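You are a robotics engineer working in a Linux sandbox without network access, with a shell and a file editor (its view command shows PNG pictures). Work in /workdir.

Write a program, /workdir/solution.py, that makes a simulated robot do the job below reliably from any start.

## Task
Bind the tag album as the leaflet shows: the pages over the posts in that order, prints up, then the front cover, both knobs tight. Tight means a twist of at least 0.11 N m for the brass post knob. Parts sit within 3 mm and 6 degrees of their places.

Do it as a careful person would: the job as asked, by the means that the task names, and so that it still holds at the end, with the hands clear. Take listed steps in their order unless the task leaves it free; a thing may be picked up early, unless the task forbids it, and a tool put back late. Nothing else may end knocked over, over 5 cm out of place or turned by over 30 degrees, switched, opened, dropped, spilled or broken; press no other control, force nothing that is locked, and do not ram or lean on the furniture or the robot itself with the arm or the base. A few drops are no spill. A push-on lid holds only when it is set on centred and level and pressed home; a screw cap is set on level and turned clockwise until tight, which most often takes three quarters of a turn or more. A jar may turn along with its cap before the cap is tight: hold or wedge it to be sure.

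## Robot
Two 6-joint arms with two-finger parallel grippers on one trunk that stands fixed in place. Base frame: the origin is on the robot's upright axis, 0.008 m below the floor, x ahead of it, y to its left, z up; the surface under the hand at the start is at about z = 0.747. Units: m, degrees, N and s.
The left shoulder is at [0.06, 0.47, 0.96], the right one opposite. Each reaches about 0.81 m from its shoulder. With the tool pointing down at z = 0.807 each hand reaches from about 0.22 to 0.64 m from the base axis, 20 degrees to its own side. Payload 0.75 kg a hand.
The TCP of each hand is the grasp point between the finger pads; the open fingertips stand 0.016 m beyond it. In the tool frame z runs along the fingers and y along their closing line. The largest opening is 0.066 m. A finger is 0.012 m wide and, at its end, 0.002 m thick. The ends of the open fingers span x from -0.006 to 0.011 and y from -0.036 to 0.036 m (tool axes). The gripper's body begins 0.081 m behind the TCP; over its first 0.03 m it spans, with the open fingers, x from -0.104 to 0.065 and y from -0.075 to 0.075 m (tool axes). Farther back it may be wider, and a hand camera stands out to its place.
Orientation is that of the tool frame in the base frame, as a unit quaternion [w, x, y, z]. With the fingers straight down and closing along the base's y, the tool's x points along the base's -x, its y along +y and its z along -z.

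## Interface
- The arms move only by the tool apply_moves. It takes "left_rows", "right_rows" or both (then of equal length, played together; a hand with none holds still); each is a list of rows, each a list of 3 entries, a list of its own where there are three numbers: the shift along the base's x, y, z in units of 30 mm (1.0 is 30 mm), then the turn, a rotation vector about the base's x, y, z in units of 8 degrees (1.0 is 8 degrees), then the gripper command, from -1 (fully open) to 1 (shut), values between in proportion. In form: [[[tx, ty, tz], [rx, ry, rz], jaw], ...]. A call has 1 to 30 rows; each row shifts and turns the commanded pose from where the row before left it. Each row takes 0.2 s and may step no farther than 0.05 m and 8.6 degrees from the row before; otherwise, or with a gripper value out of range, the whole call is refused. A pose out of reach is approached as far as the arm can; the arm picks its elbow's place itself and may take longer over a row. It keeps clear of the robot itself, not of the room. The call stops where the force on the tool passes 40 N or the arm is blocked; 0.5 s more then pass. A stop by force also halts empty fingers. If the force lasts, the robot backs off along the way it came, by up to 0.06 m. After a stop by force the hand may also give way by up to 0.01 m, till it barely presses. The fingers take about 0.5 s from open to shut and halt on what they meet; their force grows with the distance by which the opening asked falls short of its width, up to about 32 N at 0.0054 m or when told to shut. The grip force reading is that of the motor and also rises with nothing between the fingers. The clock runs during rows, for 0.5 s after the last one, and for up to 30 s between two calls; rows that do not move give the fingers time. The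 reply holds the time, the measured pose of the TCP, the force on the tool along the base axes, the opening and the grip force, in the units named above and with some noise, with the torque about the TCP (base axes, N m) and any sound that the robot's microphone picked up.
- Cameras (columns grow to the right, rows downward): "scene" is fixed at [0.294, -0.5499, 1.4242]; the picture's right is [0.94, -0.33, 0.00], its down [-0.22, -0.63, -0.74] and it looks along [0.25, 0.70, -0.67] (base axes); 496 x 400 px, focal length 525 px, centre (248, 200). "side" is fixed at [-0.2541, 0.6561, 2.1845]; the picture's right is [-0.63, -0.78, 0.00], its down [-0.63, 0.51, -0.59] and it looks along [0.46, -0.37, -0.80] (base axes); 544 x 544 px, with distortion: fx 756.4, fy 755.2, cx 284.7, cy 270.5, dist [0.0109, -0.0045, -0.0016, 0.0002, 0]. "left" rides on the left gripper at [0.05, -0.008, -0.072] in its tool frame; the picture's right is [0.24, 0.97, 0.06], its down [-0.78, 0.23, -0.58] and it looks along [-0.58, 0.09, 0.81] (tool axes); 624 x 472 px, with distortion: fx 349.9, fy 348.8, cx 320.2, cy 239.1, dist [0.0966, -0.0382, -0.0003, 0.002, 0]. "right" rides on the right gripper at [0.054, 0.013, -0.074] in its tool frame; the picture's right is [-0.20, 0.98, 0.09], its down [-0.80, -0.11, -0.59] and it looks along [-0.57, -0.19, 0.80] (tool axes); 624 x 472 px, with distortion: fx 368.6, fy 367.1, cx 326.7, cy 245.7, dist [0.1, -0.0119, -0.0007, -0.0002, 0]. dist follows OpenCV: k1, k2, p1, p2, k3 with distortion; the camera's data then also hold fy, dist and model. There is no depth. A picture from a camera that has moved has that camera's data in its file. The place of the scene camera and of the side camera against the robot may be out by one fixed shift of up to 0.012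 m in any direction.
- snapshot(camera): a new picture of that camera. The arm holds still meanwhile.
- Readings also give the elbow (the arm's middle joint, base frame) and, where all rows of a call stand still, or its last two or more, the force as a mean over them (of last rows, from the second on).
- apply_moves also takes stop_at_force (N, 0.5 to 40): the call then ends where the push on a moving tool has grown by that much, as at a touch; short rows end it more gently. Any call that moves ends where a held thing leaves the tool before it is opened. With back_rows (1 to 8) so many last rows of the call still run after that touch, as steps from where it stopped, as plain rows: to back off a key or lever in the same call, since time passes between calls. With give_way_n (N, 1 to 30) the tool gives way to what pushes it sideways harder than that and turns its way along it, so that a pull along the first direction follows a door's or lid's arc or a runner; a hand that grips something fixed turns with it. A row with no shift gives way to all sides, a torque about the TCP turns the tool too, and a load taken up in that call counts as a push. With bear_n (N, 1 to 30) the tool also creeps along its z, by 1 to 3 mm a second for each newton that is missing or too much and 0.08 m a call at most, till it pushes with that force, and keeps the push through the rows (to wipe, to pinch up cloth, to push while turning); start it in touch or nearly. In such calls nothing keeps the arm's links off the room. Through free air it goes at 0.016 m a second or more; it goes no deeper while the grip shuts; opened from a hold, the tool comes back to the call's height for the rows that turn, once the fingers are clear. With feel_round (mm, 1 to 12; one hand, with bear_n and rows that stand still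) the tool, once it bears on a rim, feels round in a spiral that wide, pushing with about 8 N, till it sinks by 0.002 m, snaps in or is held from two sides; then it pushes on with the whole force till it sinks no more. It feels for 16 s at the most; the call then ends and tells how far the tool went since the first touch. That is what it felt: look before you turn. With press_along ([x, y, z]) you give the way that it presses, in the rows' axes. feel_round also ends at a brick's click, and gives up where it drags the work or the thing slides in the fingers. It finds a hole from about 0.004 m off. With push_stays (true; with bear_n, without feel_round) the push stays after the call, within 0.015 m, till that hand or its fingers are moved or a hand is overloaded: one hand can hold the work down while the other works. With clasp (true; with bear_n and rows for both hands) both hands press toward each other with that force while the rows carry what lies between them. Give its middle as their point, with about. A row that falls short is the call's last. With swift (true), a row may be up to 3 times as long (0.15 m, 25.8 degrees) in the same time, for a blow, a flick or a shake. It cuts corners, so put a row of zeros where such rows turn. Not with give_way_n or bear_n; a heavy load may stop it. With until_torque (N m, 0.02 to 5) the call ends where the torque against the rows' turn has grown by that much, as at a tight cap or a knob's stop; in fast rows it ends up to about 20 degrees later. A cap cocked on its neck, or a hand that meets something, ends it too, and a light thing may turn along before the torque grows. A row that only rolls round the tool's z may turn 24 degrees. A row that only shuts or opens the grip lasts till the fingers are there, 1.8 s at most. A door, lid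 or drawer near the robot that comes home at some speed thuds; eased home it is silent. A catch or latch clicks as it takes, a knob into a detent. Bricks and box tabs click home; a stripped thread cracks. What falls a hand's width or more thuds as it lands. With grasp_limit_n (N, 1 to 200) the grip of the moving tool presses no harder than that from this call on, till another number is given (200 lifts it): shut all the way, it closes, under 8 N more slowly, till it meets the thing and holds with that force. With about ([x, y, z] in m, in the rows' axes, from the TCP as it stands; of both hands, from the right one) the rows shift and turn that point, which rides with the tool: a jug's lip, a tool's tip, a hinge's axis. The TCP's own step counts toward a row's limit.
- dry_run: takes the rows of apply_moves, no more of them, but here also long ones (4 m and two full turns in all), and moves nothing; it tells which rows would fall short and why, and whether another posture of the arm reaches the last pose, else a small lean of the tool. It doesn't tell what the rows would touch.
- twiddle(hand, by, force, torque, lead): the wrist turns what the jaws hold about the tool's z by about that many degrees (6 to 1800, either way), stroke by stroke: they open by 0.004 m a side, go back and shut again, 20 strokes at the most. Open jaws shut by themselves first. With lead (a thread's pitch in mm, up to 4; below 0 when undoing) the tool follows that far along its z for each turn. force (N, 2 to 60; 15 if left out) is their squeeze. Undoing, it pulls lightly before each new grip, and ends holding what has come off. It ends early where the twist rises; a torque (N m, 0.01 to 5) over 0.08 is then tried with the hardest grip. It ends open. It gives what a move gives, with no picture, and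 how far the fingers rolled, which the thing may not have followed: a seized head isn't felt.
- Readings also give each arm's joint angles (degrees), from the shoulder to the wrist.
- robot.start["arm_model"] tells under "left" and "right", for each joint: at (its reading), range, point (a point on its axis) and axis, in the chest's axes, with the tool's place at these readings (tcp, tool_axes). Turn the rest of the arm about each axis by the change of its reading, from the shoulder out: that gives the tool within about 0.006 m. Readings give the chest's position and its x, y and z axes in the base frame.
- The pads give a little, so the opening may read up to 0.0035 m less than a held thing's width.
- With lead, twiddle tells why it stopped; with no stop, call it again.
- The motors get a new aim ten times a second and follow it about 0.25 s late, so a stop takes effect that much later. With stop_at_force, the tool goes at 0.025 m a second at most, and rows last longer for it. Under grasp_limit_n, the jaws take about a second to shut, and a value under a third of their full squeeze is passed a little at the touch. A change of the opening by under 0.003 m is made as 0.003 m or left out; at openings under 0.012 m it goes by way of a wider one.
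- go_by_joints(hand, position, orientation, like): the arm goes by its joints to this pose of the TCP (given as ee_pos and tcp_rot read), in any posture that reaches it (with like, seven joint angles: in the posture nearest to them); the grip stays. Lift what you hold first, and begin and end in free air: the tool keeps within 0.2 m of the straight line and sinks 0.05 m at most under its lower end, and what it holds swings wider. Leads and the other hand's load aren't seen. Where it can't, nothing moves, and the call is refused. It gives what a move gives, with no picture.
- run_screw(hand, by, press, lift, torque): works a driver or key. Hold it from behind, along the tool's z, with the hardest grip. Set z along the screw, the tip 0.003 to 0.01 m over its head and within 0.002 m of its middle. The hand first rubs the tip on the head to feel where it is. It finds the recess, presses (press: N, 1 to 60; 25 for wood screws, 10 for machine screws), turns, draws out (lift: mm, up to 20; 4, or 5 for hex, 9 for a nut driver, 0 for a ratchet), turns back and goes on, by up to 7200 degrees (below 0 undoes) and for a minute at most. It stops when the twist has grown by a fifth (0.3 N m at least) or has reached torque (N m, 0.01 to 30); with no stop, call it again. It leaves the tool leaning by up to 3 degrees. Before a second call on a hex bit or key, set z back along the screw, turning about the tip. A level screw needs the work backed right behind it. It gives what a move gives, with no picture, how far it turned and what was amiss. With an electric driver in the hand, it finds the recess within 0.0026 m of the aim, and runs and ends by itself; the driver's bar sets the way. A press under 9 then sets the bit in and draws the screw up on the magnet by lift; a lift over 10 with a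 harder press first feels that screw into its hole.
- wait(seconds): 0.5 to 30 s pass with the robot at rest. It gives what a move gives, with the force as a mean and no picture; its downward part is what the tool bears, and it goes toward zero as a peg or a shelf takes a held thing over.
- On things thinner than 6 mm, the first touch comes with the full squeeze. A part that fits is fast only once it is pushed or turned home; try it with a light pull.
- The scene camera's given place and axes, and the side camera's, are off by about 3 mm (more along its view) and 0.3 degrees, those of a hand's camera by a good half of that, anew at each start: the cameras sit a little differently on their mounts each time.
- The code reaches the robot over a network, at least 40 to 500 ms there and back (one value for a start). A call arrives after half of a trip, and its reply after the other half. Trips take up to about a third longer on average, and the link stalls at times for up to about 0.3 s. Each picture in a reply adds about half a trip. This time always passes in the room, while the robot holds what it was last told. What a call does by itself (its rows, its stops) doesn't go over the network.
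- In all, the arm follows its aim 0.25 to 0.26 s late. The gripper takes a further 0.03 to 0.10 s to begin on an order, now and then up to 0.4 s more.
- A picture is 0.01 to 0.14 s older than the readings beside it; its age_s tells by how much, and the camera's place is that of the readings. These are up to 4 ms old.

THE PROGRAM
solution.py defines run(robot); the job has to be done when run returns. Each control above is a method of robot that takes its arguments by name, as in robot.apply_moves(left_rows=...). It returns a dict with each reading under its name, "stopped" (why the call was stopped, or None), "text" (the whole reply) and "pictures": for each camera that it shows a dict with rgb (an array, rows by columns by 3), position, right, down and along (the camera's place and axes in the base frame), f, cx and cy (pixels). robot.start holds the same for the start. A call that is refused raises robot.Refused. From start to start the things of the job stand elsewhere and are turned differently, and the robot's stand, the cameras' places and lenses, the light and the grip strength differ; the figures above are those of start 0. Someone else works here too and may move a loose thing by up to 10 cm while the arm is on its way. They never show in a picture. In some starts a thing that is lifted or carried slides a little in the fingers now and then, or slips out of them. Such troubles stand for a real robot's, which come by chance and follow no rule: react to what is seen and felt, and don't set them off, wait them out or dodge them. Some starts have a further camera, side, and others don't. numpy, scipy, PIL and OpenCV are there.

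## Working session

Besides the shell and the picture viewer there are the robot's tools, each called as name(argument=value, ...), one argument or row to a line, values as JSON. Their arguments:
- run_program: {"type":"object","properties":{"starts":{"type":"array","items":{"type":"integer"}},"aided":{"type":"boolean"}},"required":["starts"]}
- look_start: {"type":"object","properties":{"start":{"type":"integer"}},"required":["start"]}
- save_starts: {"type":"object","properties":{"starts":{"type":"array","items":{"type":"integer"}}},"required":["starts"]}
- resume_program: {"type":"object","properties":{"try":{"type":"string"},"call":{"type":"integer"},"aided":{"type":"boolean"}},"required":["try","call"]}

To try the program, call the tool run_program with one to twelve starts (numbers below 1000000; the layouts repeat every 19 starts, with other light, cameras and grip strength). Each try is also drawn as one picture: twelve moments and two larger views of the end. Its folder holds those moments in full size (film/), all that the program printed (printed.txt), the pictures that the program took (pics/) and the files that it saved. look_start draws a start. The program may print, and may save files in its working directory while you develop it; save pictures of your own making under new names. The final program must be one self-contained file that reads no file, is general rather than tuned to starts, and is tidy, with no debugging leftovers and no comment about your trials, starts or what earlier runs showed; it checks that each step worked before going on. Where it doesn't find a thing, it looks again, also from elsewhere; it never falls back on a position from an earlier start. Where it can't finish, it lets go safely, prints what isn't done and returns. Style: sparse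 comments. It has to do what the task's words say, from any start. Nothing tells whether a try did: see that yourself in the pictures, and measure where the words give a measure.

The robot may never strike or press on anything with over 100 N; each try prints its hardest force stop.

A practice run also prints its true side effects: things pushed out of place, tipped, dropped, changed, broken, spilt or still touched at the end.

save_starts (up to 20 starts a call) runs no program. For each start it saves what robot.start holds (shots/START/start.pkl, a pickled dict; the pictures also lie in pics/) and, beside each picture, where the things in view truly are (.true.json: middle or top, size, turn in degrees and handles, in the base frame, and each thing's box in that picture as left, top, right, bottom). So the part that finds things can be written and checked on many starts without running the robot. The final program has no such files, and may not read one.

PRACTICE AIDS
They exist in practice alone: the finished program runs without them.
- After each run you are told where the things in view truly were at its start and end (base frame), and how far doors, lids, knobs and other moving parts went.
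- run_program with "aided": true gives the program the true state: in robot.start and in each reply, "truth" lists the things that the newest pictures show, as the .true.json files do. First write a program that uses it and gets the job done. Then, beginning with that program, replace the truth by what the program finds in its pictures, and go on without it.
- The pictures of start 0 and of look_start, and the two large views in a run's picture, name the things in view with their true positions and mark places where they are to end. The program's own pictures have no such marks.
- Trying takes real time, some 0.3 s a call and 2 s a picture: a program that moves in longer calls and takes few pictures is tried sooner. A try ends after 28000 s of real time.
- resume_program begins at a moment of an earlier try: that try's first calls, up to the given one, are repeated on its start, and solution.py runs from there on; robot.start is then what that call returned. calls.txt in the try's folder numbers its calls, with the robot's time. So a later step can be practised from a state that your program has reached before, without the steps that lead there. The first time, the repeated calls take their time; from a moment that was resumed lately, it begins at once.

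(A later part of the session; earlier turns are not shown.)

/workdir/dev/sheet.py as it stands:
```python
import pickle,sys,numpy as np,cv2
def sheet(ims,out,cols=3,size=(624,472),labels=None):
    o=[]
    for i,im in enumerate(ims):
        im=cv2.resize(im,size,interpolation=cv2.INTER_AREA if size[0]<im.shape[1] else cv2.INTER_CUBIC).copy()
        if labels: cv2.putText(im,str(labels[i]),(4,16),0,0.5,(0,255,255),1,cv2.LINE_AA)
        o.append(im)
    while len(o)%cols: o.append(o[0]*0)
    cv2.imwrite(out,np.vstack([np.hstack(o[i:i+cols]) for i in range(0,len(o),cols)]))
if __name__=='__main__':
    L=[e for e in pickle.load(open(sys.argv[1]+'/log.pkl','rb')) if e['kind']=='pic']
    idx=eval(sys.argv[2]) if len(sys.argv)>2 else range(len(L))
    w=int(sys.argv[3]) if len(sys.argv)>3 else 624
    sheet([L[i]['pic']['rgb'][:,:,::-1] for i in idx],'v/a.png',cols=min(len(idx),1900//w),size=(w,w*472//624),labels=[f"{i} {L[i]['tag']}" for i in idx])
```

```bash
cd /workdir && cat src/e_bench.py
```

```text
# ---------------------------------------------------------------- moving about and finding things

RACK, CLEAR = 19 * MM, 72 * MM
LEAFLET_X = 0.77
BOTH = [0, 1]


def strays(A, B, limits):
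    return bool(np.any(np.abs(step_to(A, B)) > limits))


class Bench:
    """The arms, and what they have seen of the things on the table."""

    def __init__(self, robot):
        self.arms = left, right = [Arm(robot, 'left'), Arm(robot, 'right')]
        left.other, right.other = right, left
        self.scene = Scene(self.arms)
        self.table = 0.75
        self.album, self.knob = Part(BACK, None, 'the back cover'), Part(KNOB, None, 'a knob')
        self.pages, self.front, self.stack = [], None, []

    @property
    def scale(self):
        return self.scene.scale

    def hues(self):
        return np.array([hue(page.tint) for page in self.pages])

    def height(self):
        """Height of the stack's top face over the back cover's."""
        return max(sum(part.shape.thick + INK for part in self.stack) - INK, 0) * self.scale

    def posts(self, which=BOTH):
        return [post_bodies(self.height() / self.scale)[k] * self.scale for k in which]

    def post_points(self, which, *heights):
        return np.vstack([apply(self.album.T, HOLES[which] * self.scale + Z * z) for z in heights])

    def others(self, part):
        things = [self.album, self.knob, self.front, *self.pages]
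        return [p for p in things if p is not part and not p.lost and p not in self.stack]

    def nearest_arms(self, T):
        return sorted(self.arms, key=lambda arm: norm(arm.shoulder - T[:3, 3]))

    def clear(self, arm):
        """The height at which the fingertips travel; the filled album is only just lifted."""
        return self.table + (14 * MM if arm.load is self.album and self.stack else CLEAR)

    def aloft(self, arm, T):
        return arm.within_reach(raised(T, max(self.clear(arm) - apply(T, TIPS)[2], 0)))

    def rise(self, arm, speed=0.4):
        if arm.tips()[2] < self.clear(arm) - 8 * MM:
            arm.go(self.aloft(arm, arm.at()), speed=speed)

    def dismiss(self, arm):
        """Queues the arm's way out of the middle."""
        if not (arm.queue or arm.bracing) and arm.at()[1, 3] * arm.sign < 0.27:
            here = self.aloft(arm, arm.at())
            arm.plan(arm.route(here, hand_pose([0.36, arm.sign * 0.33, self.table + 0.16])))

    def travel(self, arm, T):
        """Goes to a high pose by way of the clear height, with the other arm out of the way."""
        if arm.queue:
            arm.play()
        self.dismiss(arm.other)
        way = np.linspace(arm.at()[:2, 3], T[:2, 3], 8)
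        if arm.other.queue and norm(way - arm.other.at()[:2, 3]).min() < 0.26:
            arm.other.play()
        self.rise(arm)
        arm.go(T, speed=0.7 if arm.load else 1.0)

    def facing(self, arm, target, height, yaw=0.0, lean=0.0):
        """A hand pose whose camera has the target in the free part of its picture."""
        T = hand_pose(np.r_[target[:2], self.table + height], yaw, lean)
        eye = T @ arm.eye()
        ray = eye[:3, :3] @ [0, -0.25, 1]
        hit = eye[:3, 3] + ray * (target[2] - eye[2, 3]) / ray[2]
        return arm.within_reach(shift(*(target - hit)) @ T)

    def blot_load(self, arm, view):
        if arm.load:
            view.blot(view.hidden, apply(inv(arm.eye()) @ arm.held, arm.load.shape.body * self.scale), 2)

    def vantages(self, arm, T, points, span=0.14, margin=30):
        """Poses near T, turned like it, from which the points show beside the fingers and what they hold."""
        view = arm.lens
        view.hidden[:] = 0
        arm.blot_fingers(view, arm.width if arm.load else arm.opening)
        self.blot_load(arm, view)
        free = cv2.distanceTransform(np.pad(1 - view.hidden[1:-1, 1:-1], 1), cv2.DIST_L2, 3)
        steps = np.linspace(-1, 1, 29)
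        moves = np.array(list(itertools.product(steps, steps, (0, 0.15, 0.3)))) * span
        moves = moves[norm(apply(T, arm.wrist) + moves - arm.shoulder) < REACH]
        if not len(moves):
            return
        room = view.sample(view.pix(apply(inv(T @ arm.eye()), points - moves[:, None])), free)
        room = np.minimum(room / margin, 1)
        score = room.mean(1) + room.min(1) / 2 - 0.28 * norm(moves * [1, 1, 2]) / span
        while len(moves):
            best = moves[np.argmax(score)]
            if arm.can(shift(*best) @ T):
                yield shift(*best) @ T
            apart = norm(moves - best) > 0.3 * span
            moves, score = moves[apart], score[apart]

    def search(self, found, near):
        """Looks over the table, nearest places first, till found(view) is true."""
        places = [np.array([x, y, self.table]) for x in (0.25, 0.41, 0.57) for y in (0.01, -0.19, 0.19, -0.38, 0.38)]
        places = [np.r_[near[:2], self.table]] + sorted(places, key=lambda p: norm(p[:2] - near[:2]))
        for height, yaw in ((0.17, 0), (0.14, 70)):
            for place in places:
                arm = self.arms[int(place[1] < 0)]
                T = self.facing(arm, place, height, -arm.sign * yaw * DEG, -30 * DEG * (place[0] < 0.32))
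                if arm.can(T):
                    arm.opening = OPEN
                    self.travel(arm, T)
                    if found(arm.look()):
                        return True
        return False

    # ------------------------------------------------------------ the first look round

    def note(self, view):
        """Adds a picture to the calibration; tells whether all printed parts are known by now."""
        self.scene.note(view.arm, view, find_prints(view))
        parts = sorted(self.scene.parts, key=lambda p: -len(p.tints))
        if parts:
            self.table = np.median([p.T[2, 3] for p in parts]) - RACK
        parts = [p for p in parts if abs(p.T[2, 3] - self.table - RACK) < 30 * MM]
        self.front = next((p for p in parts if p.shape is FRONT), None)
        self.pages = []
        for part in parts:
            if part.shape is PAGE and all(norm(p.T[:3, 3] - part.T[:3, 3]) > 0.04 for p in self.pages):
                self.pages.append(part)
        while len(self.pages) > len(HUES):
            self.pages.remove(min(itertools.combinations(self.pages, 2), key=lambda two: two[0].unlike(two[1].tint))[1])
        misses = np.abs(wrap(self.hues()[:, None] - np.array(list(HUES.values())) * DEG))
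        pairs = linear_sum_assignment(misses ** 2)
        for i, k in zip(*pairs):
            self.pages[i].name = f'the {list(HUES)[k]} page'
        return self.front is not None and np.sum(misses[pairs] < 35 * DEG) == len(HUES)

    def survey(self):
        """Finds the parts and calibrates both arms on them."""
        rounds = ((0.23, 0, 0), (0.13, 0, 28), (0.11, 0, -18), (0.1, -75, 0), (0.1, 0, 0), (0.1, 80, 0), (0.1, 160, 0))
        for height, yaw, lean in rounds:
            for arm in self.arms:
                mine = [p.T[:3, 3] for p in self.scene.parts if p.T[1, 3] * arm.sign > 0]
                focus = np.mean(mine, 0) if mine else np.array([0.5, 0.2 * arm.sign, self.table])
                focus[:2] = min(focus[0], 0.52), arm.sign * max(arm.sign * focus[1], 0.18)
                arm.plan(arm.route(self.facing(arm, focus, height, -arm.sign * yaw * DEG, lean * DEG)))
            self.arms[0].play()
            for arm in self.arms:
                self.note(arm.look())
        for arm in self.arms:
            arm.mask_margin = 5
            for y, height, yaw in ((0.04, 0.17, 0), (0.02, 0.12, 45)):
                self.travel(arm, hand_pose([0.42, arm.sign * y, self.table + height], -arm.sign * yaw * DEG))
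                view = arm.look()
                complete = self.note(view)
                self.spot(self.album, view)
        if not (complete or self.search(self.note, arm.tips())):
            raise Trouble('some pages or the front cover are nowhere to be seen')
        self.front.name = 'the front cover'

    def gazing(self, arm, eye, target):
        """The hand pose whose camera, level at this place, has the target in the strip beyond the fingertips."""
        strip = arm.lens.rays(arm.lens.pix(apply(inv(arm.eye()), TIPS)) * [1, 0.5])[0]
        ray = unit(target - eye)
        turn, _ = Rotation.align_vectors([ray, np.cross(Z, ray)], [unit(strip), X])
        return pose(turn.as_matrix(), eye) @ inv(arm.eye())

    def read_leaflet(self):
        """Sorts the pages as two pictures of the leaflet behind the parts show them."""
        self.find(self.album)
        orders, stands = [], ((0.25, 0.32), (0.29, 0.26))
        for up, aside, (x, height) in itertools.product((0, -0.04, 0.04), (0, -0.1, 0.1, -0.2, 0.2), stands):
            middle = np.array([0.82, self.album.T[1, 3] + aside, self.table + 0.15 + up])
            arm = self.arms[int(middle[1] < 0)]
            T = self.gazing(arm, [x, arm.sign * min(max(abs(middle[1]), 0.1), 0.2), self.table + height], middle)
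            if arm.can(T):
                self.travel(arm, T)
                order = page_order(arm.look(), middle, self.hues())
                if order and order in orders:
                    self.pages = [self.pages[k] for k in order]
                    return
                orders.append(order)
        raise Trouble('the leaflet cannot be read')

    # ------------------------------------------------------------ keeping track of things

    def is_of(self, part, T, view, fit):
        """Whether a fit shows this part, which is expected at T, rather than another."""
        if not fit.good or fit.shape is not part.shape:
            return False
        if part.shape is FRONT or fit.tint is None:
            return True
        places = {p: self.album.T if p in self.stack else p.T for p in self.pages if p not in self.stack[:-2]}
        places[part], here = T, self.scene.placed(view, fit)[:2, 3]
        return part is min(places, key=lambda p: p.unlike(fit.tint) + 0.2 * (norm(places[p][:2, 3] - here) > 0.03))

    def track(self, view, part, T):
        """The best fit of a printed part, near this pose or anywhere else in the picture."""
        guess = self.scene.seen(view, T)
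        posts = POST_H - self.height() / self.scale if part in self.stack else 0
        fits = [Fit(view, part.shape, guess, reaches, posts) for reaches in ((6, 4, 3, 2.5), (24, 14, 8, 5, 3, 2.5))]
        if not any(f.share > 0.85 and self.is_of(part, T, view, f) for f in fits):
            fits += find_prints(view, 70 * DEG)
        return max((f for f in fits if self.is_of(part, T, view, f)), key=lambda f: f.share, default=None)

    def spot_print(self, view, part, T):
        fit = self.track(view, part, T)
        T = fit and self.scene.placed(view, fit)
        if fit is None or not -0.015 < T[2, 3] - self.table < 0.08:
            return None
        return self.scene.resting(view, fit) if tilt_of(T) < 3 * DEG else T

    def album_guesses(self, view):
        yield levelled(self.album.T)
        s, eye = self.scale, view.T[:3, 3]
        z = self.table + BACK.thick * s
        spots = [eye + ray * (z + POST_H * s / 2 - eye[2]) / ray[2] for ray, _ in brass_spots(view) if ray[2] < -0.3]
        for a, b in itertools.permutations(spots, 2):
            if abs(norm(a - b) - norm(HOLES[0] - HOLES[1]) * s) < 9 * MM:
                yield flat(np.r_[(a + b)[:2] / 2, z], np.arctan2(b[0] - a[0], a[1] - b[1])) @ shift(-HOLES[0, 0] * s)

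    def spot_album(self, view):
        if self.stack:
            T = self.spot_print(view, self.stack[-1], raised(self.album.T, self.height()))
            return None if T is None else raised(levelled(T), -self.height())
        for guess in itertools.islice(self.album_guesses(view), 40):
            posts = BrassFit([view], self.posts(), guess, slack(10, 0.3, 0.1, 10))
            if posts.good:
                if Fit(view, BACK, self.scene.seen(view, posts.T), (8, 5, 3, 2.5), POST_H, slack(3, 3, 0.5, 3)).good:
                    return levelled(posts.T)
        return None

    def knobs_in(self, view):
        """Poses of the middles of the knobs in a picture, at the distances that their sizes suggest."""
        s, eye = self.scale, view.T[:3, 3]
        for ray, size in brass_spots(view):
            depths = (self.table + np.array([55, 7]) * MM - eye[2]) / min(ray[2], -0.01)
            depth = 17 * MM * s / size ** 0.5
            if ray[2] < -0.3 and 0.7 * depths[0] < depth < 1.5 * depths[1]:
                fit = fit_knob(view, eye + ray * np.clip(depth, *depths), s, self.knob.T[:3, 2])
                body = apply(fit.T, (KNOB.body + Z * KNOB.thick / 2) * s)
                if fit.good and fit.hits[0] >= 24 and brass_share(view, body) > 0.45 and fit.T[0, 3] < LEAFLET_X:
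                    yield fit.T

    def over_post(self, eye, p):
        """Whether the line of sight to a knob passes where it would sit on a post."""
        tips = self.post_points(BOTH, POST_H * self.scale)
        return norm(np.cross(tips - eye, unit(p - eye))).min() < 11 * MM

    def spot_knob(self, view):
        """The nearest loose knob; its height comes from crossing this line of sight with earlier ones."""
        knob, eye = self.knob, view.T[:3, 3]
        loose = [T[:3, 2:].T for T in self.knobs_in(view)
                 if -12 * MM < T[2, 3] - self.table < 60 * MM and not self.over_post(eye, T[:3, 3])]
        if not loose:
            return None
        axis, middle = min(loose, key=lambda found: norm(found[1] - knob.T[:3, 3]))
        ray = unit(middle - eye)
        sight = [(middle, np.eye(3) - 0.995 * np.outer(ray, ray))]
        for knob.sights in (knob.sights[-4:] + sight, sight):
            crossing = np.linalg.solve(sum(W for _, W in knob.sights), sum(W @ p for p, W in knob.sights))
            if all(norm(W @ (p - crossing)) < 2 * MM and norm(p - crossing) < 25 * MM for p, W in knob.sights):
                break
        return knob_at(eye + ray * (crossing[2] - eye[2]) / ray[2], axis) @ shift(z=KNOB.thick * self.scale / 2)

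    def spot_posts(self, view, T):
        """Takes the album to be under a flat part if the posts show in that part's holes."""
        length = POST_H - (T[2, 3] - self.album.T[2, 3]) / self.scale
        bodies = [body * self.scale for body in post_bodies(0, length)]
        posts = BrassFit([view], bodies, levelled(T), slack(1, 2, 0.1, 1.5), (7, 4, 3))
        brass = min(brass_share(view, apply(posts.T, P)) for P in bodies)
        if length > 4 * MM and posts.hits.min() > 13 and brass > 0.08:
            self.album.T, self.album.lost = flat(np.r_[T[:2, 3], self.album.T[2, 3]], yaw_of(T)), False

    def on_posts(self, part):
        """Whether a part lies where the posts must pass through its holes."""
        gap = step_to(self.album.T, levelled(part.T))
        return norm(gap[:2]) < 6 * MM and abs(gap[5]) < 6 * DEG and 1.5 * MM < gap[2] < (POST_H + MM) * self.scale

    def spot(self, part, view):
        """Updates a part's pose from a picture; tells whether it shows there."""
        if part is self.album:
            T = self.spot_album(view)
        else:
            T = self.spot_knob(view) if part is self.knob else self.spot_print(view, part, part.T)
        if T is not None:
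            part.T, part.lost = T, False
            if part.shape in (PAGE, FRONT):
                self.spot_posts(view, T)
        return T is not None

    def find(self, part):
        if part.lost and not self.search(lambda view: self.spot(part, view), part.T[:3, 3]):
            raise Trouble(f'{part.name} is nowhere to be seen')

    def inspect(self, arm, part, hand):
        """Looks at a part from near this hand pose, and again from elsewhere if it doesn't show."""
        top = raised(part.T, self.height() * (part is self.album))
        corners = apply(top, outline(*np.outer(part.shape.half * self.scale, [-1, 1]).ravel(), 1)[0])
        for T in itertools.islice(self.vantages(arm, self.aloft(arm, hand), corners), 3):
            self.travel(arm, T)
            view = arm.look()
            if self.spot(part, view):
                return view
        part.lost = True
        raise Trouble(f'{part.name} is not where it was')
```

```bash
cd /workdir && cmp solution.py final_v1.py && echo "solution is final_v1"; python3 - <<'E'
import pickle,sys
sys.path.insert(0,'dev')
from sheet import sheet
import cv2
def show(run,lo,hi,out,w=468):
    L=[e for e in pickle.load(open(f'runs/{run}/log.pkl','rb')) if e['kind']=='pic' and lo<=e['n']<=hi]
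    sheet([cv2.imdecode(e['pic']['rgb'],1)[:,:,::-1] for e in L][:12],out,cols=4,size=(w,w*472//624),labels=[e['tag'] for e in L]); print(len(L))
show('056_start35004',1256,1300,'v/a.png')
show('056_start35002',255,291,'v/b.png')
show('056_start35005',85,126,'v/c.png')
E
```

```text
solution is final_v1
11
8
18
```

View /workdir/v/a.png

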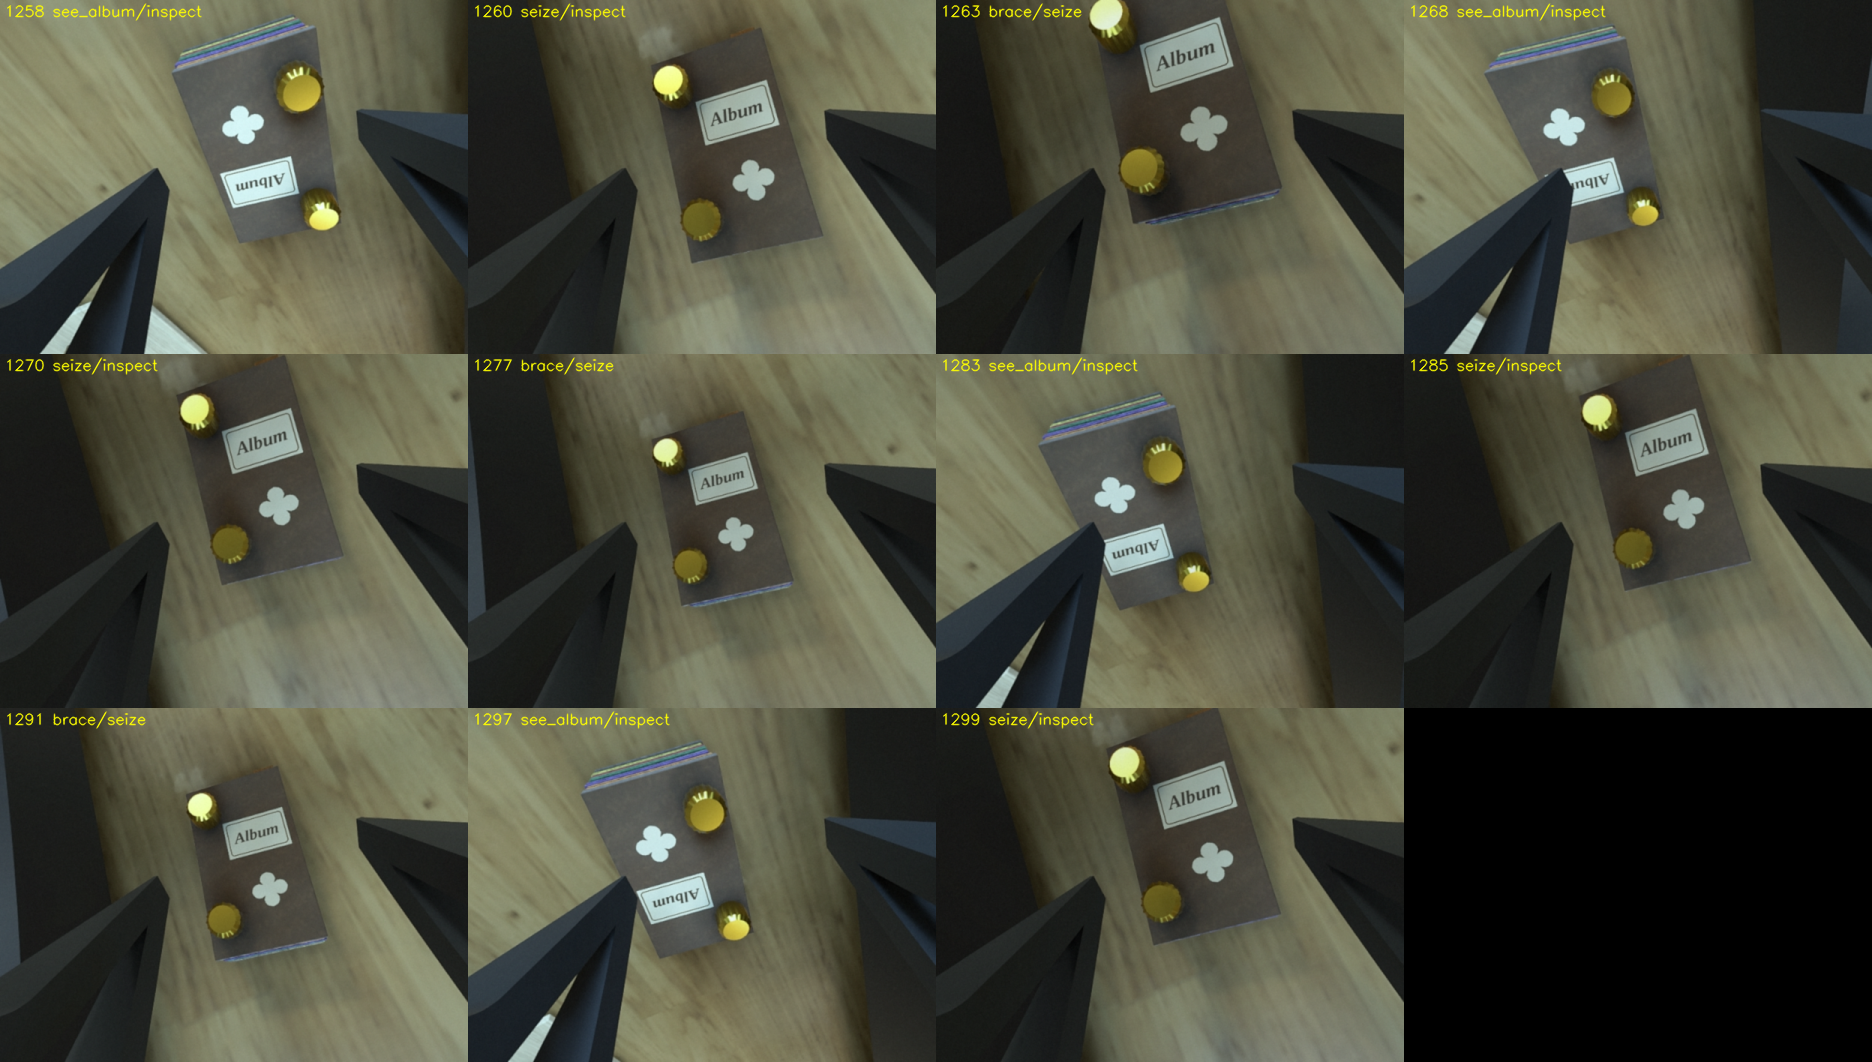

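View /workdir/runs/056_start35004/film.png

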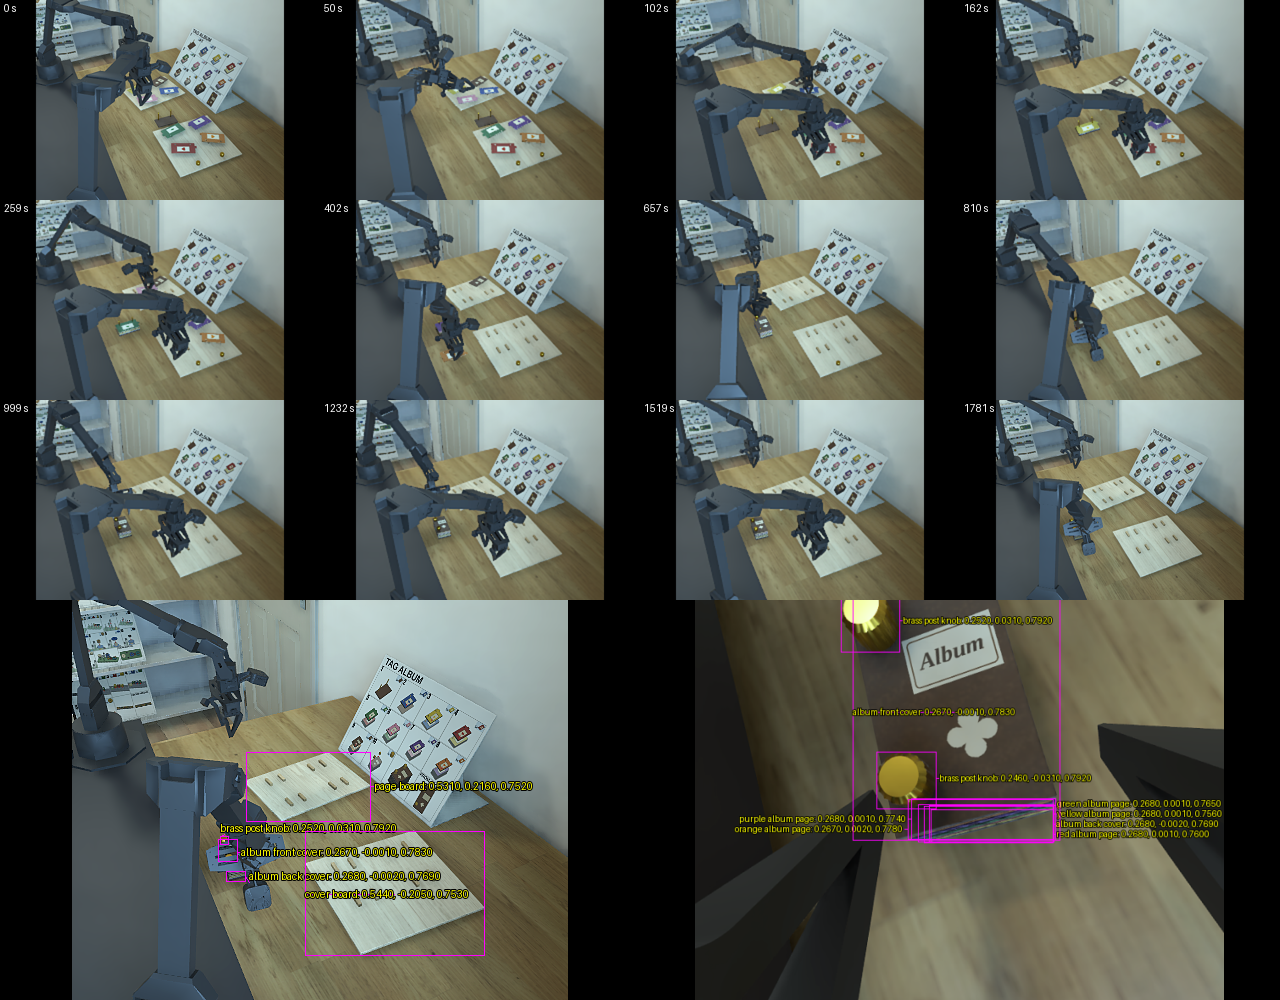

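```bash
cd /workdir && python3 - <<'E'
import pickle
for run,ns in (('056_start35004',[1264,1265,1271,1272,1273,1276,1278,1280]),('056_start35003',[1227,1228,1229,1231,1243,1244,1247])):
    L={e['n']:e for e in pickle.load(open(f'runs/{run}/log.pkl','rb')) if e['kind']=='apply_moves'}
    for n in ns:
        r=L[n]['r']; print(n,r['right_ee_pos'],r['right_wrist_force'],[l[:200] for l in r['text'].split('\n') if not l.startswith(('left_','right_','chest','clock'))])
E
awk '$1>=250' runs/056_start35002/trace.txt | cut -c1-200 | grep -v "^=="; echo; awk '$1>=44' runs/056_start35005/trace.txt | cut -c1-200| grep -v "^==" | grep -v False | head -30
```

```text
1264 [0.2495, -0.0489, 0.7906] [-1.6, -3.2, 2.1] ["right joints allow a turn about the tool's z of: [20.0, -200.0]"]
1265 [0.2495, -0.0489, 0.7906] [-1.0, -3.6, 2.9] ["right hand out of reach, approached as far as the arm can: row 1 (row 1: the arm would meet the robot's body; short by 0.006 m and 0.0 degrees)", "right joints allow a turn about the tool's z of: [20.0, -200.0]"]
1271 [0.2559, -0.0513, 0.831] [1.8, 5.6, -3.2] ["right joints allow a turn about the tool's z of: [110.0, -240.0]"]
1272 [0.2606, -0.0422, 0.8387] [1.0, -0.5, 1.8] ["right joints allow a turn about the tool's z of: [130.0, -220.0]"]
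1273 [0.2573, -0.0388, 0.8418] [1.8, 2.5, -2.0] ["right joints allow a turn about the tool's z of: [130.0, -220.0]"]
1276 [0.2572, -0.0368, 0.8434] [1.0, 1.0, -1.7] ["right joints allow a turn about the tool's z of: [130.0, -220.0]"]
1278 [0.2528, -0.0471, 0.8098] [0.1, 0.4, 2.6] ["right joints allow a turn about the tool's z of: [20.0, -220.0]"]
1280 [0.2529, -0.0532, 0.8036] [-0.5, -0.4, 1.3] ["right joints allow a turn about the tool's z of: [20.0, -220.0]"]
1227 [0.2594, -0.0492, 0.7995] [-0.6, -1.4, 2.2] ["right joints allow a turn about the tool's z of: [20.0, -210.0]"]
1228 [0.2587, -0.0482, 0.7851] [-2.3, -4.1, 7.1] ["right hand out of reach, approached as far as the arm can: row 3 (row 3: the arm would meet the robot's body; short by 0.003 m and 0.0 degrees)", "right joints allow a turn about the tool's z of: [20.0, -190.0]"]
1229 [0.2588, -0.0478, 0.7851] [-2.3, -4.3, 6.9] ["right hand out of reach, approached as far as the arm can: row 1 (row 1: the arm would meet the robot's body; short by 0.013 m and 2.0 degrees)", "right joints allow a turn about the tool's z of: [20.0, -190.0]"]
1231 [0.2607, -0.0457, 0.7821] [-0.5, -1.4, 2.2] ["right joints allow a turn about the tool's z of: [20.0, -200.0]"]
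1243 [0.2647, -0.0478, 0.8034] [-0.7, -2.2, 2.2] ["right joints allow a turn about the tool's z of: [20.0, -210.0]"]
1244 [0.2662, -0.0413, 0.7791] [-1.5, -2.6, 2.8] ["right joints allow a turn about the tool's z of: [20.0, -200.0]"]
1247 [0.2678, -0.0449, 0.7689] [0.0, 0.5, 2.8] ["right joints allow a turn about the tool's z of: [20.0, -200.0]"]
   250 swing miss 1.8 z 753.9 True
   255 in_hand True 0.0517 [ 0.39  0.35 14.71] up [-1.11  0.01] [279.42  15.38 810.09] yaw 90.1 tilt 1.8 [([0.272, 0.016, 0.809], 90.0, 2)]
   257 in_hand True 0.0517 [ 0.37  0.34 14.75] up [-1.13  0.1 ] [311.11  12.73 804.49] yaw 90.5 tilt 0.1 [([0.304, 0.014, 0.803], 91.0, 0)]
   257 posts calls 5 [309.32  -6.15 744.51] yaw 89.9 tilt 0.0 (array([21, 19]), 0.42) [([0.306, -0.005, 0.764], 91.0, 0)]
   260 !! stopped in row 5 (right hand): the held thing left the tool; the commanded pose is now the []
260 TROUBLE the right arm was stopped: stopped in row 5 (right hand): the held thi ['aim', 'follow', 'play']
   265 spot right the purple page [310.99  -2.   781.53] yaw 89.4 tilt 27.2 [([0.304, -0.002, 0.78], 90.0, 27)]
   267 spot right the purple page [311.12  -2.18 781.23] yaw 89.3 tilt 27.1 [([0.304, -0.002, 0.78], 90.0, 27)]
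   269 aim calls 0 [ 1.    0.44 -0.02]
   270 swing miss 8.1 z 790.4 True
272 TROUBLE the purple page sticks on the posts ['drive', 'attempt', 'bind']
   274 spot right the purple page [308.67  -7.05 782.08] yaw 90.1 tilt 27.5 [([0.302, -0.007, 0.78], 90.0, 27)]
   276 aim calls 0 [-0.59  0.1   0.35]
   277 swing miss 7.1 z 790.3 True
279 TROUBLE the purple page sticks on the posts ['drive', 'attempt', 'bind']
   281 spot right the purple page [306.82 -10.92 782.21] yaw 89.9 tilt 27.1 [([0.3, -0.011, 0.78], 90.0, 27)]
   283 aim calls 0 [ 0.38 -0.42  0.15]
   284 swing miss 3.4 z 786.7 True
286 TROUBLE the purple page sticks on the posts ['drive', 'attempt', 'bind']
   288 spot right the purple page [304.9  -13.15 782.08] yaw 89.8 tilt 13.8 [([0.298, -0.012, 0.782], 90.0, 14)]
288 TROUBLE the purple page is not on the posts ['drive', 'attempt', 'bind']
   290 spot right the purple page [304.95 -13.14 782.21] yaw 89.8 tilt 13.7 [([0.298, -0.012, 0.782], 90.0, 14)]
290 TROUBLE the purple page has moved ['carry', 'take', 'seize']
290 GAVE UP the purple page has moved

   44 swing miss 3.5 z 733.1 True
   45 swing miss 3.2 z 730.2 True
   48 !! stopped in row 7 (left hand): the held thing left the tool; the commanded pose is now the  []
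48 TROUBLE the left arm was stopped: stopped in row 7 (left hand): the held thing ['go', 'follow', 'play']
   85 spot left the back cover [390.76  36.7  737.11] yaw 65.0 tilt 0.0 [([0.392, 0.042, 0.764], 64.0, 7)]
   91 spot left the back cover [390.57  39.47 737.11] yaw 63.2 tilt 0.0 [([0.392, 0.042, 0.764], 64.0, 7)]
   94 aim calls 1 [-0.14  0.12 -0.1 ]
95 TROUBLE the back cover has moved ['carry', 'take', 'seize']
   98 spot left the back cover [392.73  35.83 737.11] yaw 65.0 tilt 0.0 [([0.392, 0.042, 0.764], 64.0, 7)]
   100 aim calls 0 [-0.71 -0.44 -0.23]
101 TROUBLE the back cover has moved ['carry', 'take', 'seize']
108 TROUBLE the back cover is not where it was ['take', 'seize', 'inspect']
   114 spot left the back cover [394.1   41.52 737.11] yaw 59.4 tilt 0.0 [([0.392, 0.042, 0.764], 64.0, 7)]
   116 spot left the back cover [392.33  34.97 737.11] yaw 66.1 tilt 0.0 [([0.392, 0.042, 0.764], 64.0, 7)]
   118 aim calls 0 [ 0.83  0.26 -0.47]
119 TROUBLE the back cover has moved ['carry', 'take', 'seize']
126 TROUBLE the back cover is not where it was ['take', 'seize', 'inspect']
126 GAVE UP the back cover is not where it was
```

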